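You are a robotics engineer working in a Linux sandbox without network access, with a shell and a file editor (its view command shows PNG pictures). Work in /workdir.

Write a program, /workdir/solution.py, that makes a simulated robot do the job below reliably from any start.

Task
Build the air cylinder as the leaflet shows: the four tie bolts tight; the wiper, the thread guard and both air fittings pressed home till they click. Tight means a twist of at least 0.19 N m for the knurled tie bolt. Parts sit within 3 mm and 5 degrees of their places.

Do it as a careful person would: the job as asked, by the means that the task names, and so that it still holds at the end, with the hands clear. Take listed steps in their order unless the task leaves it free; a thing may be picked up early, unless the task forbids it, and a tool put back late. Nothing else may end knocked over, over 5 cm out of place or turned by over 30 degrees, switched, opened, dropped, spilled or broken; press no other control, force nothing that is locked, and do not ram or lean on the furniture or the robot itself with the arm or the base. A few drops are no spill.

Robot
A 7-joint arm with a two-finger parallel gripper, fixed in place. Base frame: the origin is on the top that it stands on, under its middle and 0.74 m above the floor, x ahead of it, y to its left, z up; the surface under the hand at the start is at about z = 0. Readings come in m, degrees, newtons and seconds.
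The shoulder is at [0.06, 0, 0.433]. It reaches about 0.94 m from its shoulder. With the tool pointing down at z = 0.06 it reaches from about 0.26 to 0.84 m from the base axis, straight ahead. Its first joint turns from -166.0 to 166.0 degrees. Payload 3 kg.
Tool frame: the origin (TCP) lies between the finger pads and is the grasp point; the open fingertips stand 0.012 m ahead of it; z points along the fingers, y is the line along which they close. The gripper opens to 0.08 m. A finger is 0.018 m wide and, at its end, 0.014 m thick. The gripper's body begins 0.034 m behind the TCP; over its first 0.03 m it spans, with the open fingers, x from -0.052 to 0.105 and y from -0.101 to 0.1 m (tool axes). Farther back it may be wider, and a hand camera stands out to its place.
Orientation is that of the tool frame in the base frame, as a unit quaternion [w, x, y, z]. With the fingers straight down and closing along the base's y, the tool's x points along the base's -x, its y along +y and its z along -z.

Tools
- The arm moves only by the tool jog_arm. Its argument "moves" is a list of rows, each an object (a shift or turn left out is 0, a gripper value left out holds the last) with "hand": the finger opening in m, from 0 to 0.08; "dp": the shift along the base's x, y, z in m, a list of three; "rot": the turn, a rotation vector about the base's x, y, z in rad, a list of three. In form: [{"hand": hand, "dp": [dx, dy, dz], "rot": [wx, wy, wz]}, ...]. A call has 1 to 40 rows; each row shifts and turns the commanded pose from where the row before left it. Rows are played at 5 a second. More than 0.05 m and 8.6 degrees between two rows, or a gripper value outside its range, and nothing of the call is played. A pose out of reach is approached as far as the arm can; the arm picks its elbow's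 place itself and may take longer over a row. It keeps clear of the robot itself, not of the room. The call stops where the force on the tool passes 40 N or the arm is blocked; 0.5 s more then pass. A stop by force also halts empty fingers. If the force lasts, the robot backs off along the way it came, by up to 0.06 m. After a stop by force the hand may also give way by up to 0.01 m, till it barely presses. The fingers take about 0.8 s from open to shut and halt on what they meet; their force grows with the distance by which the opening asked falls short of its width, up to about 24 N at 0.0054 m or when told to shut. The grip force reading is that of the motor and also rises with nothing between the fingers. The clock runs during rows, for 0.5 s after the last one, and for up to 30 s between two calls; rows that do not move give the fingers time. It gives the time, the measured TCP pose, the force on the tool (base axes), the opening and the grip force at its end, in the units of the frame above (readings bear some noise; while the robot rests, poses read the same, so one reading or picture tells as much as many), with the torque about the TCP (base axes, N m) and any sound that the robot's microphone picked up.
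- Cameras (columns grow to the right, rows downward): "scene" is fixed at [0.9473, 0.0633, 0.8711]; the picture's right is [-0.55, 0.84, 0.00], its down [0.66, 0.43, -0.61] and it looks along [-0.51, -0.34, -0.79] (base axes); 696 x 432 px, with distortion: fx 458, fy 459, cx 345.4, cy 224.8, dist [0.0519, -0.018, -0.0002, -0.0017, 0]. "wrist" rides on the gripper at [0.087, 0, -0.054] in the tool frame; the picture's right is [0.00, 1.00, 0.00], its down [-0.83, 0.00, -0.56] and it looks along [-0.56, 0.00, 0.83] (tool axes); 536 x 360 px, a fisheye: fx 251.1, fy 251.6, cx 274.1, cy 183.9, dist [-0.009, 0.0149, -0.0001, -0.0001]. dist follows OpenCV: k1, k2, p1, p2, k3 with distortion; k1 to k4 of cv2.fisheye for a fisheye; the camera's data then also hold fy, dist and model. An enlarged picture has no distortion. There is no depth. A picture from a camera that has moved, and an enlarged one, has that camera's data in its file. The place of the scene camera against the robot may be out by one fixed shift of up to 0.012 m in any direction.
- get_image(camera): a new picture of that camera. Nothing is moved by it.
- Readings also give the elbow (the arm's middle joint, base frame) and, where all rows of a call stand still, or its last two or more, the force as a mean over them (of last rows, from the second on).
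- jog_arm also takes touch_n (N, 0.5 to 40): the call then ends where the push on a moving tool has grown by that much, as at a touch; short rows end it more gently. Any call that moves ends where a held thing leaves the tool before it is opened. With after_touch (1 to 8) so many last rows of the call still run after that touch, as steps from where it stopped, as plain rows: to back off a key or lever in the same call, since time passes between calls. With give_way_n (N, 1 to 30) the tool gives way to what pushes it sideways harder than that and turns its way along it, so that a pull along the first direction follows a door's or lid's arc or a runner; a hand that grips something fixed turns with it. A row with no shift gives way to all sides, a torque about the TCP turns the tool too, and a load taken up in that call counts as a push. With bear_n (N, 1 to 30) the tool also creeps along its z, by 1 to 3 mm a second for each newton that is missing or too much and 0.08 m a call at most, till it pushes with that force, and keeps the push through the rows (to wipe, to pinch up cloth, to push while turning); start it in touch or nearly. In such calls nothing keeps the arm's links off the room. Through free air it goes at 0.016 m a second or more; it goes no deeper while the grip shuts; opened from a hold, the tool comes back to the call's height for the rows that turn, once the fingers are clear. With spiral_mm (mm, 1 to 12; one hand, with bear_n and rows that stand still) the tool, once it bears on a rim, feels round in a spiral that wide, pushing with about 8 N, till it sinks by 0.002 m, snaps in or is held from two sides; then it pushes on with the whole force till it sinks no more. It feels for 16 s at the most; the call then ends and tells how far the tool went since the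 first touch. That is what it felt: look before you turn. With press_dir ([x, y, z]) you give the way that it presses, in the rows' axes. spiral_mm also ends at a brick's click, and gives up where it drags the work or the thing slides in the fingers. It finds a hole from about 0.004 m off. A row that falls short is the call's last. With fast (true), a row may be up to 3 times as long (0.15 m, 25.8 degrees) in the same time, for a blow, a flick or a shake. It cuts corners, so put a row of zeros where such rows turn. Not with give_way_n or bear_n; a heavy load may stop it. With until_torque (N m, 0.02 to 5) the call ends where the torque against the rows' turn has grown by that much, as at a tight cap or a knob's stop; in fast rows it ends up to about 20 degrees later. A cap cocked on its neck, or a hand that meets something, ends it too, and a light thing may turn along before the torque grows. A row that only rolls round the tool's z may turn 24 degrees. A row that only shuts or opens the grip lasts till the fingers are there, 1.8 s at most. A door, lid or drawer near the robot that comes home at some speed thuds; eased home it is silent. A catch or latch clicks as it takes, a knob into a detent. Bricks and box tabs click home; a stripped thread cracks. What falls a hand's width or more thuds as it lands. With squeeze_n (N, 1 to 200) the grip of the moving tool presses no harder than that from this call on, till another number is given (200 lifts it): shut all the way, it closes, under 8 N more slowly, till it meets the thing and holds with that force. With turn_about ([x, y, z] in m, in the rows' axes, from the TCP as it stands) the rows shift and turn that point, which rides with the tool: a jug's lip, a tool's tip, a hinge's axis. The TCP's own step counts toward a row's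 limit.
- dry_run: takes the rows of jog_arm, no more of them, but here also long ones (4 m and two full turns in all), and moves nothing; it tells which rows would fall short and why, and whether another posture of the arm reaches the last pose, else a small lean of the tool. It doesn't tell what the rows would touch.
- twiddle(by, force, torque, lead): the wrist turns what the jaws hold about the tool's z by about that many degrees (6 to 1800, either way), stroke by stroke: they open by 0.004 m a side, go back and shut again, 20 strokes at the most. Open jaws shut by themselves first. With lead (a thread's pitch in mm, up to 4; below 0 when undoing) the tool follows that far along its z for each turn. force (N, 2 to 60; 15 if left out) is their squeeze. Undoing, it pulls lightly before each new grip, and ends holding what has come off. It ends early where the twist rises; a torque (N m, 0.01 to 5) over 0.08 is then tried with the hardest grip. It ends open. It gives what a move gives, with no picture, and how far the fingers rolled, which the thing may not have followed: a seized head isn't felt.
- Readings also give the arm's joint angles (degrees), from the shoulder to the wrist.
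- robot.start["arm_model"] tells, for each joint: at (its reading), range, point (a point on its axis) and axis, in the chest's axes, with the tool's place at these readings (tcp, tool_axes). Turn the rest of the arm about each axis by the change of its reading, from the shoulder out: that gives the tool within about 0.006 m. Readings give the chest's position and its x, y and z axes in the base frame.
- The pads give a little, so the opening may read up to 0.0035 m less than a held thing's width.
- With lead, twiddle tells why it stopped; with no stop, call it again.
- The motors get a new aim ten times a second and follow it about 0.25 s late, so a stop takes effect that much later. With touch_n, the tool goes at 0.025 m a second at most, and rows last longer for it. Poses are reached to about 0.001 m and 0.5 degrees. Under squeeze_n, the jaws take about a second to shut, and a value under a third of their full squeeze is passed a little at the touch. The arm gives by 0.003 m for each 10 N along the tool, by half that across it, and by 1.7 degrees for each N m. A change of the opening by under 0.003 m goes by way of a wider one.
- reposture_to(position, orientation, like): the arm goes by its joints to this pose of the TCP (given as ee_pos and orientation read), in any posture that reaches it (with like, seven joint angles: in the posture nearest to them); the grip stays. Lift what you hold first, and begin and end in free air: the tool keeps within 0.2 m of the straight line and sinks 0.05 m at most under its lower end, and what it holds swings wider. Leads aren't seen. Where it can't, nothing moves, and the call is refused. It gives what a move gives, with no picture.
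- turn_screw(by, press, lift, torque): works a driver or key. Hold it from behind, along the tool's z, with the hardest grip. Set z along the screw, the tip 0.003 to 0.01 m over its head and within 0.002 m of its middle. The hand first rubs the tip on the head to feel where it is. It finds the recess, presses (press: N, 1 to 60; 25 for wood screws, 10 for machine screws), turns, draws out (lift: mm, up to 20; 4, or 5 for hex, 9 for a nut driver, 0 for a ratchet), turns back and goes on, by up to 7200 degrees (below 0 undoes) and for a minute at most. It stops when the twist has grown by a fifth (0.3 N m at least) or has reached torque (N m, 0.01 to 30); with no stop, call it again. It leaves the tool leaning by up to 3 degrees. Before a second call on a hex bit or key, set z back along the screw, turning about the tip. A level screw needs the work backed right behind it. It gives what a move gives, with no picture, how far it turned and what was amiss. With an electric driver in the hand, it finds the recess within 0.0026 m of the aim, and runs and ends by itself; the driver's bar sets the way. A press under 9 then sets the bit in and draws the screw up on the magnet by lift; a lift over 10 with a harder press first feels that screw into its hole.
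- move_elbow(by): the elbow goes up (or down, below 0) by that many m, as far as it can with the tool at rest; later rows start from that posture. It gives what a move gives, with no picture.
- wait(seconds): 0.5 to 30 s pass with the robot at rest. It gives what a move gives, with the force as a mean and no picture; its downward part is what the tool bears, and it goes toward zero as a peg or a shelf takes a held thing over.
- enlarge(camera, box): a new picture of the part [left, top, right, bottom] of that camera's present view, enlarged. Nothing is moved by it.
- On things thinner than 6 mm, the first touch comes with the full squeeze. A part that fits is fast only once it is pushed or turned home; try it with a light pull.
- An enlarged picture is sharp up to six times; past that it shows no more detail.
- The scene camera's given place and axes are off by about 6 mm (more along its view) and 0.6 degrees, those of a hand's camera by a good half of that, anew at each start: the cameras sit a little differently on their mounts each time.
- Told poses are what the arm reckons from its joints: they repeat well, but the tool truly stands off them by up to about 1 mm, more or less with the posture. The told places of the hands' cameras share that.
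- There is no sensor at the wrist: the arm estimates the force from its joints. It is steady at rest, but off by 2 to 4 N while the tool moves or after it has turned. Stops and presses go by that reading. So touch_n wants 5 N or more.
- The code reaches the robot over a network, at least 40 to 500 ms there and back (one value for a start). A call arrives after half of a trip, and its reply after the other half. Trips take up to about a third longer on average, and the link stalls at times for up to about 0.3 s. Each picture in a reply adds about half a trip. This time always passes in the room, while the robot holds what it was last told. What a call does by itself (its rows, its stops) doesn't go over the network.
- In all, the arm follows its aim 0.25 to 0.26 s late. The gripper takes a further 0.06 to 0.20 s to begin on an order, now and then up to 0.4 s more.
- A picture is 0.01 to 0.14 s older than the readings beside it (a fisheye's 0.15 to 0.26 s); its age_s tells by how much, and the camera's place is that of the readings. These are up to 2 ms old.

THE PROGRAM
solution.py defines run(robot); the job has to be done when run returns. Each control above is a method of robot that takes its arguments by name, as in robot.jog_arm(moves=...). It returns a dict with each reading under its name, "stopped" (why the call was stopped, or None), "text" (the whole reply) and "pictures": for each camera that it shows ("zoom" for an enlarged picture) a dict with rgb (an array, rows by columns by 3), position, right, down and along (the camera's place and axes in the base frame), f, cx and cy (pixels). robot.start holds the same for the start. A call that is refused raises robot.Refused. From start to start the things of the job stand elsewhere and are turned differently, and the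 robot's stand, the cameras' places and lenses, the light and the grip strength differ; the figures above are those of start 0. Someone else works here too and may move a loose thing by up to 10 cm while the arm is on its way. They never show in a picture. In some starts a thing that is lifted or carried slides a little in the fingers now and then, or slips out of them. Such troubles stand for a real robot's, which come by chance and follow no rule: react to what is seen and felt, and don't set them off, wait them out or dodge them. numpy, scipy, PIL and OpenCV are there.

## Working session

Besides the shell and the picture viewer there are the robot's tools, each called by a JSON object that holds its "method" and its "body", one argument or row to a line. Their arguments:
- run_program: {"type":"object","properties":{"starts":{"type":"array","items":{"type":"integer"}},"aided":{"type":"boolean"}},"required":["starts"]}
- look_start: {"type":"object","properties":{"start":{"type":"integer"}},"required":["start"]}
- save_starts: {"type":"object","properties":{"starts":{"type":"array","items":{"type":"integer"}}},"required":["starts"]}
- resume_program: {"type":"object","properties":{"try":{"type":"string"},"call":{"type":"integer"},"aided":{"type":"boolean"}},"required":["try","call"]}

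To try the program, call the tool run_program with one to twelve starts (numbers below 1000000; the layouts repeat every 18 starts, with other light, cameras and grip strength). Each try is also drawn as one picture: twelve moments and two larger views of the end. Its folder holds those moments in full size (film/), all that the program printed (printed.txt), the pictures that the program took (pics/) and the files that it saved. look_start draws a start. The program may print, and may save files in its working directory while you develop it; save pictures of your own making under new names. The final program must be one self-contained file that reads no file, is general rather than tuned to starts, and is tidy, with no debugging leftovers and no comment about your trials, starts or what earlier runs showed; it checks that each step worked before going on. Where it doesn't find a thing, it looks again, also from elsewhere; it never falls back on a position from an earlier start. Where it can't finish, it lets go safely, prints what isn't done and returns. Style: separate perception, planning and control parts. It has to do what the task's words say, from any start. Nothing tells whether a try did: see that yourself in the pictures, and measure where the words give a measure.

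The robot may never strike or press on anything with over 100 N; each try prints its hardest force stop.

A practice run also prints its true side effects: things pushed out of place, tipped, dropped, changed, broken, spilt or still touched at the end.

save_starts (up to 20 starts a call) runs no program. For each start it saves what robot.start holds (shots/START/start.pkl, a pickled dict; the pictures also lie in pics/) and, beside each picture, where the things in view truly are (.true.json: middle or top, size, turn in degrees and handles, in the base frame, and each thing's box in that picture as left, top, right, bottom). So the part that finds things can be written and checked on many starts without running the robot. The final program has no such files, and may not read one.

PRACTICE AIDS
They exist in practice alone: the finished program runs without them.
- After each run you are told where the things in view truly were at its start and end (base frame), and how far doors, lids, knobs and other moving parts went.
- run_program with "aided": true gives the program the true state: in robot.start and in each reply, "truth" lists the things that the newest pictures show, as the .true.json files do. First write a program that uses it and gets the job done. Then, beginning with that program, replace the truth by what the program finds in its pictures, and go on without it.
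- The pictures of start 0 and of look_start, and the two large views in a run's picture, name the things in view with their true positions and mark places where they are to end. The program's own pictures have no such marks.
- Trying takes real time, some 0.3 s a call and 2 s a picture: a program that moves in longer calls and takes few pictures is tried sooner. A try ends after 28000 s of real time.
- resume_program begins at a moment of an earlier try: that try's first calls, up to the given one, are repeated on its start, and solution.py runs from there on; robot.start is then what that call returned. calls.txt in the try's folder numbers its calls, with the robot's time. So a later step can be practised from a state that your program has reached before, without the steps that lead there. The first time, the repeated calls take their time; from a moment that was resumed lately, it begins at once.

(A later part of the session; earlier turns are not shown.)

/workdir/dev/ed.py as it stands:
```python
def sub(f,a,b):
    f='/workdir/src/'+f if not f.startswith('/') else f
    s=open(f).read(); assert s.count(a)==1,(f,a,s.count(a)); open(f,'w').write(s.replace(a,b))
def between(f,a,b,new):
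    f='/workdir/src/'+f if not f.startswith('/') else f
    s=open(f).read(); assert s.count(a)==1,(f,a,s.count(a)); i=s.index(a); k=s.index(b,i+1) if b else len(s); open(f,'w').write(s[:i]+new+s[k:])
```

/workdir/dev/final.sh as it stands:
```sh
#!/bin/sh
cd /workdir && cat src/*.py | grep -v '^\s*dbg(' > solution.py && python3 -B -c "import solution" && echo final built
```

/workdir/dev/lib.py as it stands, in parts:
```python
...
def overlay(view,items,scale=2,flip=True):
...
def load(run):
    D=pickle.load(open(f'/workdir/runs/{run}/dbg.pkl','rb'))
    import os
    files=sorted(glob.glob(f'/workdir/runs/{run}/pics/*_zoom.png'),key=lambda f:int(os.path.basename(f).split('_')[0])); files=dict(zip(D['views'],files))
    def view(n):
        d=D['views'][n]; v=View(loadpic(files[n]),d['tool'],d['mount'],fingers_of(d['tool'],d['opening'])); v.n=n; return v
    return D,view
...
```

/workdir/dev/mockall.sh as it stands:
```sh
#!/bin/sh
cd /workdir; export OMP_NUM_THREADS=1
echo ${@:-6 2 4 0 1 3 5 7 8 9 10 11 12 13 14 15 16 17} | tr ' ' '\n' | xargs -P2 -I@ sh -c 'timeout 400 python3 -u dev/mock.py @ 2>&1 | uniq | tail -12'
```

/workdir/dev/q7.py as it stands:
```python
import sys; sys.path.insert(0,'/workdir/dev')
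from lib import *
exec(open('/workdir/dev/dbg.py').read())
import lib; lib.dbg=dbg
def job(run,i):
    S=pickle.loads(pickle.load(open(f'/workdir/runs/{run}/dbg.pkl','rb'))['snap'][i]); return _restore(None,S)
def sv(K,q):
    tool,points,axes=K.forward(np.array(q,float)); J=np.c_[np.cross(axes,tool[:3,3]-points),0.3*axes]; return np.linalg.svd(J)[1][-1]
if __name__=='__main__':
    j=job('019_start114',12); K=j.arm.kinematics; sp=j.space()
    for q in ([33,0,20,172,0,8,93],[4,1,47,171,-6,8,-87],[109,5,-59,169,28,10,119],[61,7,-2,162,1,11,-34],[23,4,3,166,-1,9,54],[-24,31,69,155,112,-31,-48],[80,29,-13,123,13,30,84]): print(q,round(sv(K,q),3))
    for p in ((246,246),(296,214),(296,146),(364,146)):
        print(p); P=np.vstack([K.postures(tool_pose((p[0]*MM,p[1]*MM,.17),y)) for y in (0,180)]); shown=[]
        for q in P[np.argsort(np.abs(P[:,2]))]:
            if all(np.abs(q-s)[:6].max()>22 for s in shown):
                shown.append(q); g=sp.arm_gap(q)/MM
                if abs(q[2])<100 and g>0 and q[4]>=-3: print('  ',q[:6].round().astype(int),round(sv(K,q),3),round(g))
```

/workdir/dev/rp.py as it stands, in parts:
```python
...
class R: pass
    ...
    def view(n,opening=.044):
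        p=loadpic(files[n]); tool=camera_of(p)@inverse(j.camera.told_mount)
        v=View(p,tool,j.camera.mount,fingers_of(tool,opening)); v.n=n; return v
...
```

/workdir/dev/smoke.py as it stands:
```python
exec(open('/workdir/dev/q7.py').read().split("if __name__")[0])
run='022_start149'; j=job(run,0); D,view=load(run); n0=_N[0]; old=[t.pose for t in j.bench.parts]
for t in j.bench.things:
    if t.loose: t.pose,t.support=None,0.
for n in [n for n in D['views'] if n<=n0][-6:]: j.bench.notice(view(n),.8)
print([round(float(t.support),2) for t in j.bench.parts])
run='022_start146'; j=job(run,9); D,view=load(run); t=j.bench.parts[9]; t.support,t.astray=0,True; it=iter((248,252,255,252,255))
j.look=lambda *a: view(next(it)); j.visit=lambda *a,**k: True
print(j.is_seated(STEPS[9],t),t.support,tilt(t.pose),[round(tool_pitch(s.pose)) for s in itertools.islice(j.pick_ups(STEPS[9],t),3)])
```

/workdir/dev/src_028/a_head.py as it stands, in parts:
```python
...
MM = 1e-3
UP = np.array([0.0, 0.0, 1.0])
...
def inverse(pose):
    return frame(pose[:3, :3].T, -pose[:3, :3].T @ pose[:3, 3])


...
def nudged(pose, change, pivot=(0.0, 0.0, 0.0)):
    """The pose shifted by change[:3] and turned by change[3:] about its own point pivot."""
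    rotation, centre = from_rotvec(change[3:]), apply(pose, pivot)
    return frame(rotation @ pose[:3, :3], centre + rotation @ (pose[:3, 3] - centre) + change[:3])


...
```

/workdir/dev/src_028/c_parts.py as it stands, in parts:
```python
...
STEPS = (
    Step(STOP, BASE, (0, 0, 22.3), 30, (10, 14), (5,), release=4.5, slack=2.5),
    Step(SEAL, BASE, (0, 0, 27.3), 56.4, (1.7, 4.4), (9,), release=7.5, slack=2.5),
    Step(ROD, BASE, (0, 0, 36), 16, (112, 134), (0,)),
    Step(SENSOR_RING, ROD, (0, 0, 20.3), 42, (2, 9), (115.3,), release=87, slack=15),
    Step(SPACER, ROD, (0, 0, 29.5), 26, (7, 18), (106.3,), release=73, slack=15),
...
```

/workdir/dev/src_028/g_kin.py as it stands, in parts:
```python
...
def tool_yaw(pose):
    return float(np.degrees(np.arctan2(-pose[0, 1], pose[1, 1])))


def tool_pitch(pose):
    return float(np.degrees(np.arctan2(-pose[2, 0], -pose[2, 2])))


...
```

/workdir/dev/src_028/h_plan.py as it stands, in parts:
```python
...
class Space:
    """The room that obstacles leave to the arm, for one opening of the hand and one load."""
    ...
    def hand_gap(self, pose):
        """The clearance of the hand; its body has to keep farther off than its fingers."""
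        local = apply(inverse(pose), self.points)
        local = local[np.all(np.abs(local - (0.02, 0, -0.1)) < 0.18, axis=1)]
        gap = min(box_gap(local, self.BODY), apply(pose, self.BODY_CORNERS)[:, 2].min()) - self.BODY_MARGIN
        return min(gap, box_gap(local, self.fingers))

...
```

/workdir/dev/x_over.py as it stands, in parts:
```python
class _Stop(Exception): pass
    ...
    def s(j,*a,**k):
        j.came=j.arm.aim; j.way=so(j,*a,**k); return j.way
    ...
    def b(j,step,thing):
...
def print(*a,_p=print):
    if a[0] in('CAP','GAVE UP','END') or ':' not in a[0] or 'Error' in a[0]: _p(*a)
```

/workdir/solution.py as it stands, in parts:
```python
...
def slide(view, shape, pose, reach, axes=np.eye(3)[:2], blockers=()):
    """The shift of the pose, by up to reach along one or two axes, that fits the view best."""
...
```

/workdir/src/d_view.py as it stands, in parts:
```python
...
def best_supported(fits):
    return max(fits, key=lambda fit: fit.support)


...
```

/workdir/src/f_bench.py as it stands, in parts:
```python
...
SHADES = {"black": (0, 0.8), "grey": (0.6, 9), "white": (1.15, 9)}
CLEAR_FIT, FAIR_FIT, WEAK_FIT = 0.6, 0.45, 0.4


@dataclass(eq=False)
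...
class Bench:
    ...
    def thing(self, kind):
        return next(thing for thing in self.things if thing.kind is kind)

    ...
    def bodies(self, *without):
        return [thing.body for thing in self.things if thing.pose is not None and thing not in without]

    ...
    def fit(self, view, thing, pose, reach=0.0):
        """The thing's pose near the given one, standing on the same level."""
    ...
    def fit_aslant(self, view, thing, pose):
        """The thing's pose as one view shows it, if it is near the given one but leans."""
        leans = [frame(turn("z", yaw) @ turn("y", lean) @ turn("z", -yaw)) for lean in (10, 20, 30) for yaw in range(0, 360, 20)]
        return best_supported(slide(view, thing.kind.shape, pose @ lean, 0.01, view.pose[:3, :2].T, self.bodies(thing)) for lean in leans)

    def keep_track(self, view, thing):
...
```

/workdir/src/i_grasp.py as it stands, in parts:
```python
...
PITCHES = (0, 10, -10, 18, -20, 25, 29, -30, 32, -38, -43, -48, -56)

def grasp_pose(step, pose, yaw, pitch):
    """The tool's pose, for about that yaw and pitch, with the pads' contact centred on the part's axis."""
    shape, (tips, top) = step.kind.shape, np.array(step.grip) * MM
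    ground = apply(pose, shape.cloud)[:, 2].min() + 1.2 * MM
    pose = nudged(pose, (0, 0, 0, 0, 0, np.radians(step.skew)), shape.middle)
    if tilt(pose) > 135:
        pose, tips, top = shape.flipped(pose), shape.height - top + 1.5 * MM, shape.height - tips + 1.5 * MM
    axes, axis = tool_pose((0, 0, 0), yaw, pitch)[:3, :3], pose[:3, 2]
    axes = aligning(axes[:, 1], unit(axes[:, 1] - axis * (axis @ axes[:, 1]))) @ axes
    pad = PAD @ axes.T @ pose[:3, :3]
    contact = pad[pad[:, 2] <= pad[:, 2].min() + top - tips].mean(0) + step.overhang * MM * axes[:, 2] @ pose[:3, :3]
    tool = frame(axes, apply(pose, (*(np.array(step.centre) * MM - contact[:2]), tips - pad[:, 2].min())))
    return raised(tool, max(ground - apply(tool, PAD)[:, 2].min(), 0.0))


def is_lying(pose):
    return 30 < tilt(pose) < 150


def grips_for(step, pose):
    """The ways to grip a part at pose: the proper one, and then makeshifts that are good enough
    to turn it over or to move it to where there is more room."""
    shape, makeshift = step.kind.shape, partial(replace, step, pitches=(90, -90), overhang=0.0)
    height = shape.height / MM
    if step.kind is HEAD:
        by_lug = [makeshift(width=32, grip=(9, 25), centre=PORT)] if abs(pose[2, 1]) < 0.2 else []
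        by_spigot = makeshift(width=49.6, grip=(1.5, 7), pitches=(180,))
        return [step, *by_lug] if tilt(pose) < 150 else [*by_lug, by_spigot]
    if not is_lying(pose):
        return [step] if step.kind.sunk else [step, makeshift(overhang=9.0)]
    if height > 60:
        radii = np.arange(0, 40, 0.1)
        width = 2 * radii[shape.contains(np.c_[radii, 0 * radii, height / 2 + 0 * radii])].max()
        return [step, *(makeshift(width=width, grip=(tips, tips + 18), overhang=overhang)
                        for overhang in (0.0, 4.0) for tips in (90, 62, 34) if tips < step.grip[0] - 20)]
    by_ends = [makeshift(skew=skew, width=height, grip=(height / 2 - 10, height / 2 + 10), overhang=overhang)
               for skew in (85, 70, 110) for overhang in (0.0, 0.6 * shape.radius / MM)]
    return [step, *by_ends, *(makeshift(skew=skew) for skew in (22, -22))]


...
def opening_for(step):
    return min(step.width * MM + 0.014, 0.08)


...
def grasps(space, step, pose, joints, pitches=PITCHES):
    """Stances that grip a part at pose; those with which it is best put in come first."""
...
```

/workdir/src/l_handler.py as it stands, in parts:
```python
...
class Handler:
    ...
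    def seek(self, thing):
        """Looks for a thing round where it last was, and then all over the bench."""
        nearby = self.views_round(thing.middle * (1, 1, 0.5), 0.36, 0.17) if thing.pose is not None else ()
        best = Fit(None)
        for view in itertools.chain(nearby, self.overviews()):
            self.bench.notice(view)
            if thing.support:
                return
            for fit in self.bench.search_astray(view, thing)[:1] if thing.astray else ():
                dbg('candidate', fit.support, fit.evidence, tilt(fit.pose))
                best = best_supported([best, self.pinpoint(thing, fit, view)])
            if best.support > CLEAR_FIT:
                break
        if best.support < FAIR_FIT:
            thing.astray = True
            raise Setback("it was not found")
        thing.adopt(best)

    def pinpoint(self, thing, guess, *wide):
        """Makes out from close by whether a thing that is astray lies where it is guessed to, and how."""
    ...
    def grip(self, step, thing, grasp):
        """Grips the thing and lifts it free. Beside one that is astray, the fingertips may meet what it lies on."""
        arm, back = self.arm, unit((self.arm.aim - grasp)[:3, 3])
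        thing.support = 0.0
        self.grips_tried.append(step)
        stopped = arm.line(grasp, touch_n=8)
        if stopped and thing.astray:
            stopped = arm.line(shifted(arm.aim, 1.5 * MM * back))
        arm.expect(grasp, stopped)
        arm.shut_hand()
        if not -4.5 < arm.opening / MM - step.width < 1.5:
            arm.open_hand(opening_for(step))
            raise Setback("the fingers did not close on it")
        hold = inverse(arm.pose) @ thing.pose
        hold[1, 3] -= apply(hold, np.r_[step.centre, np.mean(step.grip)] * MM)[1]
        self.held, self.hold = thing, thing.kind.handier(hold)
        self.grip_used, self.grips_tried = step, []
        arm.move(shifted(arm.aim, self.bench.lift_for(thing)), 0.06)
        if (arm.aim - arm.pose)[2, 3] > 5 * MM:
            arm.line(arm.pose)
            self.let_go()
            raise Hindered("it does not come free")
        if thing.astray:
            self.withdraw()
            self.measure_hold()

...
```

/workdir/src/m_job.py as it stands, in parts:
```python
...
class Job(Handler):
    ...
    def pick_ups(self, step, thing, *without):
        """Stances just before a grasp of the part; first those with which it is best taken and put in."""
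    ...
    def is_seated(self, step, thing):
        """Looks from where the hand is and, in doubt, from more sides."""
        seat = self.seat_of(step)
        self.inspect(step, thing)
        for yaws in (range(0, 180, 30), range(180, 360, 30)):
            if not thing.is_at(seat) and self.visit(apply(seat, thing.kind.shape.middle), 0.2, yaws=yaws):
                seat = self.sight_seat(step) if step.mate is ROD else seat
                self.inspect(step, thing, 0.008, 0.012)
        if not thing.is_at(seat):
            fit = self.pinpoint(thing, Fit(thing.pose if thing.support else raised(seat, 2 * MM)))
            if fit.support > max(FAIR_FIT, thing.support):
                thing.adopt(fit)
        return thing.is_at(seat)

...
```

```bash
cd /workdir/dev && cat > r5.py <<'E'
import glob,re
G=[];B=[]
for f in sorted(glob.glob('/workdir/runs/03[01]*/log.txt')+glob.glob('/workdir/runs/02[2-7]*/log.txt')):
    L=open(f).read().splitlines(); i=None
    for k,l in enumerate(L):
        if l.startswith('    =====') and l.split()[-1].isdigit(): i=int(l.split()[-1])
        if l.startswith('    pinpoint') and '[(' in l:
            F=eval(l[l.index('[('):]); b=max(F,key=lambda x:x[-1]); ok=False
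            for m in L[k+1:]:
                if m.startswith('    pinpoint') or 'SETBACK' in m: break
                if m.startswith('    hold') or '=====' in m: ok=True; break
            if b[1]>=.45: (G if ok else B).append((b[2],b[1],i))
print(len(G),sorted(G)[:22]); print(len(B),sorted(set(B)))
E
python3 r5.py; cd ..; sed -n '744,800p' runs/031_start213/log.txt | grep -v "wait\|enlarge\|seated" | sed 's/-> t=[0-9.]* //; s/STOPPED.*changed by.*/TOUCH/' | cut -c1-170 | tail -28
```

```text
147 [(35, 0.47, 9), (71, 0.59, 8), (72, 0.66, 3), (89, 0.75, 8), (104, 0.6, 15), (104, 0.6, 16), (104, 0.65, 0), (105, 0.58, 12), (105, 0.66, 0), (110, 0.69, 6), (112, 0.6, 12), (113, 0.63, 11), (113, 0.78, 4), (114, 0.61, 12), (118, 0.66, 8), (118, 0.7, 9), (120, 0.71, 14), (121, 0.74, 14), (122, 0.61, 12), (122, 0.65, 8), (123, 0.75, 15), (124, 0.72, 9)]
212 [(9, 0.45, 5), (10, 0.46, 3), (10, 0.5, 11), (12, 0.76, 11), (13, 0.58, 3), (14, 0.52, 5), (14, 0.59, 3), (15, 0.48, 5), (15, 0.6, 3), (17, 0.45, 12), (17, 0.46, 12), (19, 0.67, 3), (20, 0.5, 12), (22, 0.51, 12), (23, 0.45, 9), (24, 0.5, 8), (25, 0.51, 8), (28, 0.49, 9), (28, 0.54, 5), (29, 0.45, 8), (29, 0.47, 9), (29, 0.48, 9), (29, 0.49, 3), (30, 0.49, 8), (34, 0.47, 8), (34, 0.58, 9), (35, 0.46, 0), (35, 0.46, 8), (35, 0.46, 9), (36, 0.47, 9), (36, 0.48, 9), (37, 0.45, 8), (37, 0.47, 8), (37, 0.48, 0), (37, 0.48, 9), (38, 0.47, 9), (38, 0.5, 9), (39, 0.47, 9), (39, 0.48, 9), (39, 0.51, 0), (39, 0.51, 9), (40, 0.48, 9), (40, 0.51, 0), (40, 0.52, 0), (40, 0.52, 9), (41, 0.48, 9), (41, 0.5, 10), (41, 0.53, 0), (42, 0.49, 11), (42, 0.51, 10), (43, 0.46, 8), (43, 0.49, 10), (43, 0.5, 0), (43, 0.53, 0), (43, 0.61, 9), (43, 0.66, 9), (44, 0.51, 9), (44, 0.53, 0), (45, 0.46, 9), (45, 0.5, 9), (45, 0.53, 8), (46, 0.5, 0), (46, 0.5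, 9), (46, 0.51, 0), (46, 0.52, 9), (47, 0.45, 10), (47, 0.46, 8), (47, 0.49, 9), (47, 0.5, 8), (47, 0.5, 9), (47, 0.52, 0), (49, 0.51, 9), (49, 0.53, 9), (50, 0.53, 9), (50, 0.54, 0), (50, 0.54, 8), (52, 0.51, 11), (52, 0.52, 9), (54, 0.54, 9), (54, 0.64, 9), (56, 0.48, 10), (56, 0.53, 8), (56, 0.65, 9), (59, 0.45, 6), (60, 0.56, 9), (61, 0.56, 10), (61, 0.86, 9), (65, 0.54, 11), (66, 0.47, 11), (67, 0.5, 10), (67, 0.6, 6), (70, 0.55, 11), (71, 0.72, 8), (72, 0.61, 8), (73, 0.67, 10), (82, 0.54, 10), (84, 0.54, 11), (84, 0.59, 10), (86, 0.51, 10), (88, 0.54, 12), (90, 0.64, 6), (90, 0.65, 13), (91, 0.5, 6), (93, 0.56, 11), (95, 0.51, 6), (98, 0.59, 8), (98, 0.59, 16), (100, 0.57, 12), (102, 0.58, 12), (104, 0.58, 12), (105, 0.66, 0), (106, 0.71, 13), (108, 0.59, 12), (108, 0.71, 13), (108, 0.72, 13), (109, 0.59, 12), (109, 0.7, 13), (111, 0.72, 0), (116, 0.73, 13), (118, 0.74, 13), (118, 0.79, 0), (119, 0.75, 13), (121, 0.8, 0), (125, 0.77, 0), (127, 0.78, 0), (128, 0.77, 13), (128, 0.78, 0), (129, 0.52, 7), (130, 0.69, 14), (130, 0.81, 13), (131, 0.61, 2), (132, 0.65, 15), (132, 0.8, 13), (133, 0.81, 13), (134, 0.76, 0), (145, 0.65, 13), (146, 0.63, 13), (161, 0.6, 6), (163, 0.62, 13), (163, 0.66, 11), (163, 0.67, 13), (165, 0.72, 9), (166, 0.67, 11), (176, 0.62, 1), (189, 0.62, 13), (196, 0.71, 8), (199, 0.71, 8), (199, 0.85, 5), (200, 0.66, 1), (201, 0.63, 13), (202, 0.61, 6), (202, 0.72, 8), (203, 0.63, 13), (206, 0.64, 13), (206, 0.78, 8), (208, 0.64, 13), (208, 0.7, 7), (209, 0.71, 1), (210, 0.66, 1), (211, 0.74, 8), (212, 0.57, 2), (213, 0.74, 11), (213, 0.82, 5), (214, 0.85, 5), (217, 0.82, 5), (221, 0.82, 5), (221, 0.83, 5), (222, 0.77, 8), (224, 0.75, 8), (224, 0.83, 5), (224, 0.84, 5), (226, 0.77, 8), (226, 0.83, 5), (227, 0.76, 11), (227, 0.84, 5), (229, 0.78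, 11), (229, 0.86, 5), (230, 0.66, 7), (232, 0.85, 5), (233, 0.78, 11), (235, 0.71, 1), (238, 0.78, 11), (240, 0.72, 1), (241, 0.64, 6), (244, 0.79, 11), (247, 0.79, 11), (252, 0.8, 11), (264, 0.65, 6), (271, 0.59, 7), (287, 0.78, 1), (290, 0.78, 1), (294, 0.66, 2), (317, 0.81, 1), (318, 0.69, 2), (327, 0.69, 2), (331, 0.69, 2), (336, 0.69, 2), (338, 0.7, 2), (441, 0.73, 7), (451, 0.74, 7)]
    pinpoint [364.93 346.65  32.5 ] [(23, 0.18, -58), (21, 0.24, -39), (90, 0.72, 202), (93, 0.48, 21), (2, 0.16, -77), (10, 0.55, 10), (90, 0.72, 202), (90, 0.72, 202)]
619 jog_arm n=2 dp=[0.0, 0.0, 0.0] hand=38.8 p=[347.8, 317.5, 269.6] F=[1.6, -0.3, 1.3] w=39.1 g=0.1
620 jog_arm n=2 dp=[0.0, 0.0, 0.0] hand=19.6 p=[347.8, 317.5, 269.6] F=[1.6, -0.2, 1.4] w=20.1 g=0.1
621 jog_arm n=2 dp=[0.0, 0.0, 0.0] hand=0.0 p=[347.8, 317.5, 269.5] F=[1.7, -0.2, 1.2] w=0.0 g=25.8
622 reposture_to  p=[455.4, 392.9, 187.2] F=[-1.1, -0.7, 0.8] w=0.0 g=25.9 q=[12, 29, 31, 124, -27, 33, -87]
623 jog_arm n=5 dp=[0.0, 0.0, -120.9] p=[455.1, 392.8, 66.0] F=[0.8, -1.0, 0.2] w=0.0 g=25.8
624 jog_arm touch_n=7 n=4 dp=[0.0, 0.0, -30.0] p=[455.4, 392.7, 36.7] F=[0.2, -0.7, -0.4] w=0.0 g=25.7
625 jog_arm touch_n=6 n=6 dp=[0.0, 0.0, -5.0] p=[455.6, 392.8, 36.4] F=[-0.4, -0.4, 0.7] w=0.0 g=25.3 TOUCH
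626 jog_arm n=2 dp=[0.0, 0.0, -1.0] p=[455.6, 392.8, 36.4] F=[-1.2, -0.8, 3.0] w=0.0 g=25.9
627 jog_arm touch_n=15 n=18 dp=[-12.9, -48.3, 0.0] p=[442.0, 345.3, 35.0] F=[-0.7, 0.7, 0.0] w=0.0 g=25.7
    SETBACK it first had to be pushed to where there is room
629 jog_arm n=5 dp=[0.0, 0.0, 151.9] p=[441.8, 345.3, 187.4] F=[0.6, -0.1, 0.3] w=0.0 g=25.5
630 reposture_to  p=[352.9, 367.4, 233.0] F=[0.3, 0.1, -2.4] w=0.0 g=26.2 q=[55, 8, -3, 144, 0, 29, -69]
633 reposture_to  p=[341.4, 347.4, 232.8] F=[-1.4, 0.4, -1.0] w=0.0 g=25.6 q=[48, 5, 3, 148, -1, 28, -128]
636 reposture_to  p=[394.3, 329.8, 269.7] F=[-0.4, 1.5, -0.6] w=0.0 g=25.5 q=[41, 4, 0, 139, 21, 43, -125]
639 reposture_to  p=[348.2, 317.3, 269.3] F=[2.3, 1.7, -1.1] w=0.0 g=25.7 q=[48, -6, 2, 160, 13, 12, -23]
    pinpoint [364.93 346.65  32.5 ] [(22, 0.18, -58), (16, 0.23, -50), (91, 0.71, 196), (94, 0.51, 25), (1, 0.17, -69), (10, 0.53, 9), (91, 0.7, 192), (91, 0.7, 192)]
642 jog_arm n=2 dp=[0.0, 0.0, 0.0] hand=38.8 p=[348.3, 317.2, 269.2] F=[2.4, 2.0, -0.7] w=39.1 g=0.1
643 jog_arm n=2 dp=[0.0, 0.0, 0.0] hand=19.6 p=[348.3, 317.3, 269.2] F=[2.4, 1.8, -0.6] w=20.1 g=0.1
644 jog_arm n=2 dp=[0.0, 0.0, 0.0] hand=0.0 p=[348.3, 317.3, 269.2] F=[2.5, 2.0, -0.6] w=0.0 g=25.9
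645 reposture_to  p=[451.1, 387.1, 187.6] F=[0.0, 0.2, -0.2] w=0.0 g=25.7 q=[12, 28, 31, 126, -27, 32, -87]
646 jog_arm n=5 dp=[0.0, 0.0, -120.5] p=[450.9, 387.2, 67.3] F=[0.5, 0.7, -0.1] w=0.0 g=26.1
647 jog_arm touch_n=7 n=4 dp=[0.0, 0.0, -30.0] p=[450.7, 386.9, 37.2] F=[0.0, -0.2, 0.9] w=0.0 g=25.3
648 jog_arm touch_n=6 n=6 dp=[0.0, 0.0, -5.0] p=[450.7, 386.9, 36.2] F=[0.1, -0.8, -0.1] w=0.0 g=25.7 TOUCH
649 jog_arm n=2 dp=[0.0, 0.0, -1.0] p=[450.8, 387.0, 36.2] F=[-0.5, -1.1, 2.3] w=0.0 g=25.8
650 jog_arm touch_n=15 n=18 dp=[0.0, -50.0, 0.0] p=[450.7, 337.9, 35.7] F=[-0.8, -0.6, -1.1] w=0.0 g=25.7
    SETBACK it first had to be pushed to where there is room
651 jog_arm n=5 dp=[0.0, 0.0, 152.1] p=[451.1, 337.6, 186.9] F=[-1.4, 0.1, -0.6] w=0.0 g=25.8
```

```bash
cd /workdir/dev && cat > e1.py <<'E'
from ed import *
sub('l_handler.py','''                best = best_supported([best, self.pinpoint(thing, fit, view)])
            if best.support > CLEAR_FIT:
''','''                best = max(best, self.pinpoint(thing, fit, view), key=lambda fit: fit.evidence)
            if best.evidence > AMPLE_EVIDENCE and best.support > FAIR_FIT:
''')
sub('f_bench.py','''= 0.6, 0.45, 0.4
''','''= 0.6, 0.45, 0.4
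AMPLE_EVIDENCE = 100
''')
E
python3 e1.py; cat > r4.py <<'E'
exec(open('/workdir/dev/q7.py').read().split("if __name__")[0])
run='031_start213'; j=job(run,8); D,view=load(run); t=j.bench.parts[8]; t.astray=True
n=list(D['views']); n=[x for x in n if x<619][-1]
f=max((f for f in D['fits'] if f[0]==n and f[4]>.8),key=lambda f:f[3]); t.pose,t.support=f[2],f[3]; print(t.pose)
cv2.imwrite('/workdir/pics/a.png',cv2.resize(overlay(view(n),[t.body],1),(600,600)))
for g in grips_for(STEPS[8],t.pose):
    sp,em=(Space(j.arm.kinematics,j.bench.bodies(*m),opening_for(g)) for m in ((),(t,)))
    al=np.degrees(np.arctan2(t.pose[1,2],t.pose[0,2]))
    print(g.grip,g.overhang,[[round(em.hand_gap(grasp_pose(g,t.pose,al+a,p))/MM) for p in sorted(PITCHES)] for a in (0,180)],len(grasps(em,g,t.pose,j.arm.joints)))
g=STEPS[8]; P=grasp_pose(g,t.pose,al,0); print(P[:3,3])
for o in j.bench.things:
    if o is not t:
        x=Space(j.arm.kinematics,[o.body],opening_for(g)).hand_gap(P)
        if x<.01: print(o.kind.name,x)
E
python3 r4.py
```

```text
[[-0.05 -0.61  0.79  0.35]
 [ 0.05  0.79  0.62  0.31]
 [-1.    0.07 -0.01  0.01]
 [ 0.    0.    0.    1.  ]]
(132.5, 145) 0.0 [[-41, -35, -30, -25, -17, -10, -8, -2, -3, -10, -20, -26, -31], [-38, -42, -42, -40, -26, -24, -4, -6, -12, -15, -19, -25, -24]] 0
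(90, 108) 0.0 [[-30, -19, -15, -10, -6, -9, -5, -22, -23, -34, -41, -42, -41], [-34, -46, -46, -44, -42, -35, -22, -16, -3, -7, -10, -13, -13]] 0
(62, 80) 0.0 [[-21, -8, -7, -11, -12, -13, -24, -26, -33, -36, -39, -46, -44], [-21, -38, -45, -46, -46, -36, -33, -26, -21, -11, -5, -6, -8]] 0
(34, 52) 0.0 [[-10, -12, -12, -8, -17, -21, -26, -28, -32, -38, -42, -44, -42], [-17, -21, -32, -37, -44, -38, -32, -28, -26, -21, -20, -14, -9]] 0
(90, 108) 4.0 [[-29, -19, -15, -10, -6, -11, -7, -25, -24, -33, -40, -41, -40], [-35, -46, -47, -43, -40, -35, -25, -14, -4, -5, -13, -10, -13]] 0
(62, 80) 4.0 [[-20, -7, -6, -11, -12, -14, -26, -26, -30, -33, -38, -44, -44], [-21, -38, -44, -46, -44, -33, -29, -26, -21, -9, -3, -4, -8]] 0
(34, 52) 4.0 [[-9, -12, -12, -9, -20, -24, -26, -26, -28, -35, -39, -42, -42], [-16, -22, -33, -37, -42, -36, -28, -26, -25, -23, -18, -13, -9]] 0
[0.46 0.4  0.02]
leaflet -0.002029398925271296
cylinder head 0.0063185086080712214
```

View /workdir/pics/a.png

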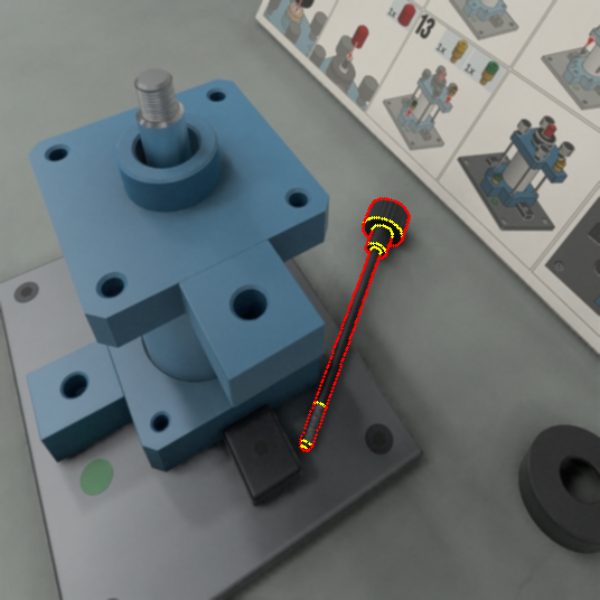

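```bash
cd /workdir/dev && cat > e1.py <<'E'
from ed import *
sub('i_grasp.py','''def grasp_pose(step''','''def skewed(step, pose):
    """The pose turned about the gripped spot till the part lies square between the fingers."""
    return nudged(pose, (0, 0, 0, 0, 0, np.radians(step.skew)), np.mean(step.grip) * MM * UP)


def grasp_pose(step''')
sub('i_grasp.py',"pose = nudged(pose, (0, 0, 0, 0, 0, np.radians(step.skew)), shape.middle)","pose = skewed(step, pose)")
sub('i_grasp.py','''        return [step, *(makeshift(width=width, grip=(tips, tips + 18), overhang=overhang)
                        for overhang in (0.0, 4.0) for tips in (90, 62, 34) if tips < step.grip[0] - 20)]
''','''        farther_down = [makeshift(width=width, grip=(tips, tips + 18), overhang=overhang)
                        for overhang in (0.0, 4.0) for tips in (90, 62, 34) if tips < step.grip[0] - 20]
        return [step, *farther_down, *(replace(grip, skew=skew) for skew in (25, -25) for grip in [step, *farther_down[:3]])]
''')
sub('l_handler.py',"hold = inverse(arm.pose) @ thing.pose\n","hold = inverse(arm.pose) @ (skewed(step, thing.pose) if abs(step.skew) < 45 else thing.pose)\n")
E
python3 e1.py; cat > r4.py <<'E'
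exec(open('/workdir/dev/q7.py').read().split("if __name__")[0])
for run,i,m in (('031_start213',8,619),('030_start225',11,410)):
    j=job(run,i); D,view=load(run); t=j.bench.parts[i]; t.astray=True
    n=[x for x in D['views'] if x<m][-1]
    f=max((f for f in D['fits'] if f[0]==n and f[4]>.8),key=lambda f:f[3]); t.pose,t.support=f[2],f[3]
    for g in grips_for(STEPS[i],t.pose):
        L=[(round(tool_yaw(s.pose)),round(tool_pitch(s.pose))) for s in itertools.islice(j.pick_ups(g,t),3)]
        if L: print(run,g.grip,g.skew,L)
E
python3 r4.py; cd ..; sed -n '600,726p' runs/031_start214/log.txt | grep "^    " | grep -v seated| cut -c1-170; grep -n "DROP\|SETBACK\|=====" runs/031_start221/log.txt | tail -32 | cut -c1-100 | awk '{$1="";print}' | uniq -c
```

```text
030_start225 (34, 52) 25 [(-88, -10), (-88, -20), (-88, -30)]
030_start225 (132.5, 145) -25 [(42, -48), (42, -43), (42, -38)]
    SETBACK it slipped out of the fingers
    pinpoint [313.99 295.69  32.5 ] [(167, 0.14, -40), (32, 0.16, -60), (102, 0.5, 39), (79, 0.47, 31), (5, 0.19, -75), (30, 0.25, -43), (90, 0.54, 50), (86, 0.46, 31)]
    SETBACK it is out of the hand's reach
    pinpoint [313.99 295.69  32.5 ] [(177, 0.15, -89), (22, 0.15, -72), (83, 0.5, 42), (85, 0.5, 39), (3, 0.22, -52), (31, 0.25, -44), (86, 0.52, 44), (91, 0.61, 72)]
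    SETBACK it first had to be pushed to where there is room
    candidate 0.4133532907064113 15.356837667234103 179.8072101094268
    pinpoint [326.9  294.91 155.28] [(21, 0.25, -38), (160, 0.59, 9), (12, 0.21, -38), (150, 0.55, 17), (88, 0.51, 25), (108, 0.45, 21)]
    candidate 0.5283386296473904 36.773425433291905 85.98711799807431
    pinpoint [345.12 423.2    3.31] [(94, 0.45, 32), (89, 0.45, 15), (92, 0.44, 31), (97, 0.41, 18), (92, 0.46, 35), (90, 0.5, 22), (90, 0.42, 24)]
    candidate 0.49929288578980685 28.604516917327004 86.00256960587883
    pinpoint [344.54 295.36   3.37] [(88, 0.41, 25), (111, 0.66, 12), (88, 0.41, 23), (88, 0.38, 12), (88, 0.41, 25), (92, 0.37, 5)]
    candidate 0.5472648327103263 28.563947776455258 85.99603456697149
    pinpoint [346.84 237.66   3.33] [(96, 0.37, 5), (85, 0.53, 14), (74, 0.5, 24), (73, 0.5, 21), (99, 0.41, 13), (91, 0.47, 10), (101, 0.4, 11), (89, 0.36, 2)]
    candidate 0.577858126491103 32.44699721233308 86.00453831222433
    pinpoint [199.25 236.38   3.35] [(97, 0.4, 20), (101, 0.0, 0), (95, 0.36, 4), (107, 0.55, 11), (94, 0.41, 26), (96, 0.35, -2)]
    candidate 0.8159821494223165 50.41926856749465 86.00161372459401
    pinpoint [219.93 715.25   3.33] [(86, 0.7, 190), (77, 0.4, 27), (90, 0.61, 144), (86, 0.71, 199), (86, 0.7, 196), (86, 0.7, 196), (86, 0.7, 195), (86, 0.7, 195)]
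    SETBACK something has been moved
      1  ===== stroke spacer 4
      1  ===== bumper ring 5
      1  ===== cylinder barrel 6
      1  ===== cylinder head 7
      1  ===== tie bolt 8
      1  DROP O 46
      1  SETBACK it slipped out of the fingers
      1  ===== tie bolt 9
      1  ===== tie bolt 10
      1  DROP O 31
      1  SETBACK it slipped out of the fingers
      1  SETBACK it needs a new grip
      1  ===== tie bolt 11
      1  ===== bronze rod bush 12
      1  ===== bush proper
      1  SETBACK the arm fell short (out of reach)
      1  DROP O 82
      1  SETBACK it slipped out of the fingers
      1  ===== rod wiper 13
      1  DROP O 64
      1  SETBACK it slipped out of the fingers
      7  SETBACK it is out of the hand's reach
      1  ===== red thread guard 14
      1  ===== yellow air fitting 15
      1  ===== green air fitting 16
      1  SETBACK it slipped out of the fingers
```

```bash
cd /workdir/dev && cat > e1.py <<'E'
from ed import *
sub('m_job.py',"            if fit.support > max(FAIR_FIT, thing.support):\n","            if fit.support > max(FAIR_FIT, thing.support) and (fit.evidence > AMPLE_EVIDENCE or not is_lying(fit.pose)):\n")
E
python3 e1.py; cd ..; grep -B8 -A6 "SETBACK the arm fell short (out" runs/031_start221/log.txt | grep -v "wait\|enlarge" | sed 's/-> t=[0-9.]* //' | cut -c1-220; grep -h "SETBACK" runs/02[67]*/log.txt | sort | uniq -c; cat runs/028*/printed.txt | sed 's/^[^:]*: //' | cut -c1-80 | sort | uniq -c
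```

```text
    close look 0.6983616701239947 [-0.72  0.34  0.84] 0.0 pitch -0.0
418 jog_arm n=2 dp=[-0.7, 0.3, -6.0] p=[151.7, -247.5, 61.5] F=[0.6, -1.0, 0.4] w=44.3 g=0.0
419 jog_arm touch_n=8 n=2 dp=[0.0, 0.0, -27.2] p=[151.6, -247.9, 34.4] F=[0.9, -0.6, -0.2] w=44.3 g=0.0
420 jog_arm n=2 dp=[0.0, 0.0, 0.0] hand=0.0 p=[151.7, -247.8, 34.5] F=[0.2, 0.1, -0.1] w=28.5 g=23.8
421 jog_arm n=2 dp=[0.0, 0.0, 8.0] p=[151.7, -248.4, 42.7] F=[0.6, 0.4, -3.1] w=28.5 g=24.2
422 jog_arm n=10 dp=[13.8, -37.5, 197.4] p=[159.7, -270.8, 158.9] F=[0.1, 1.6, -2.2] w=28.5 g=24.2 | out of reach, approached as far as the arm can: row 6 (row 6: joint 4 at its end (1 is at the shoulder); short by 0.015
423 jog_arm touch_n=10 n=3 dp=[20.7, -56.3, 0.0] p=[180.4, -327.2, 158.6] F=[-0.2, 0.6, -0.1] w=28.5 g=24.0
    SETBACK the arm fell short (out of reach)
424 jog_arm n=5 dp=[0.0, 0.0, 80.9] p=[179.9, -327.3, 239.7] F=[0.6, -0.5, -0.6] w=28.5 g=23.9
425 reposture_to  p=[430.3, -34.8, 242.9] F=[-0.3, -0.5, 0.2] w=28.5 g=24.1 q=[-7, -8, 2, 161, 1, 27, -141]
426 jog_arm n=2 dp=[0.0, 0.0, -10.0] p=[430.5, -34.4, 233.0] F=[0.1, -0.2, 1.7] w=28.5 g=23.4
427 jog_arm n=2 dp=[0.0, 0.0, 10.0] p=[430.5, -34.3, 242.9] F=[-0.2, -0.1, -0.9] w=28.5 g=23.8
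428 jog_arm touch_n=15 n=4 dp=[-53.5, -62.5, 0.0] p=[376.8, -97.1, 242.8] F=[1.3, 1.3, -0.3] w=28.5 g=24.0
    DROP O 82
      7     SETBACK it is not where it was seen
      7     SETBACK it slipped out of the fingers
      1     SETBACK it, or a part in its way, first had to be moved
      1     SETBACK the arm fell short (out of reach)
      1     SETBACK the arm found no way (it found no way there; nothing moved)
      1     SETBACK the fingers did not close on it
      2     SETBACK the hand was stopped while turning it
     10 The cylinder is built.
      4 it is not where it was seen
     12 it is out of the hand's reach
      1 it needs a new grip
      6 it slipped out of the fingers
      1 it, or a part in its way, first had to be moved
      1 the arm fell short (out of reach)
      8 the arm fell short (stopped in row 1: the force on the tool changed by as much a
      1 the arm fell short (stopped in row 1: the force on the tool passed its limit at 
      1 the arm found no way (it found no way there; nothing moved)
      2 yellow end stop, barrel seal, piston rod, sensor ring, stroke spacer, bumper rin
```

```bash
cd /workdir && python3 dev/smoke.py 2>&1 | tail -2; timeout 400 dev/mockall.sh 11 14 2>&1 | cut -c1-220; dev/final.sh; grep -c dbg solution.py; awk 'length>137{print FILENAME": "FNR": "length}' src/*.py; python3 - <<'E'
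import ast,re,collections
s=open('/workdir/solution.py').read(); t=ast.parse(s); W=collections.Counter(re.findall(r'\w+',s))
N=[n.name for n in ast.walk(t) if isinstance(n,(ast.FunctionDef,ast.ClassDef))]+[n.id for n in ast.walk(t) if isinstance(n,ast.Name)]+[n.attr for n in ast.walk(t) if isinstance(n,ast.Attribute) and isinstance(n.ctx,ast.Store)]
print({n for n in N if W[n]<2},len(s.splitlines()))
E
```

```text
[0.88, 0.84, 0.76, 0.88, 0.82, 0.88, 0.73, 0.8, 0.71, 0.87, 0.79, 0.75, 0.81, 0.8, 0.9, 0.86, 0.82]
False 0.5660349176745822 1.347488283576034 [0, 0, 0]
11 10!! 0!! 0!! -10!! 0!! 0!! -56!! -20!! 0!! 0!! 0!! 0!! 0!!!!!!!!!!!!!!!! [(157, 0), (157, 0), (166, 1), (149, 0)] 0!v!v 0!! 0!! -57!! calls 342 cpu 111
14 0!! 0!! 0!! 0!! 0!! 0!! -56!! 0!! 0!! 0!! 0!! 0!! -43!!!!!!!!!!!!!!!! [(157, 0), (157, 0), (166, 0), (149, 0)] 0!! 0!! 0!! -57!! calls 341 cpu 112
final built
0
src/f_bench.py: 126: 138
src/l_handler.py: 180: 141
src/l_handler.py: 236: 178
src/m_job.py: 151: 138
{'staticmethod', 'dict', 'super', 'Exception', 'ValueError', 'isinstance', 'IndexError'} 2184
```

```bash
cd /workdir/dev && cat > e1.py <<'E'
from ed import *
sub('f_bench.py',"        return best_supported(slide(view, thing.kind.shape, pose @ lean, 0.01, view.pose[:3, :2].T, self.bodies(thing)) for lean in leans)\n",
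"        axes, others = view.pose[:3, :2].T, self.bodies(thing)\n        return best_supported(slide(view, thing.kind.shape, pose @ lean, 0.01, axes, others) for lean in leans)\n")
E
python3 e1.py; cd ..; dev/final.sh; cp solution.py dev/final_032.py; rm -rf dev/src_032; cp -r src dev/src_032
```

```text
final built
```

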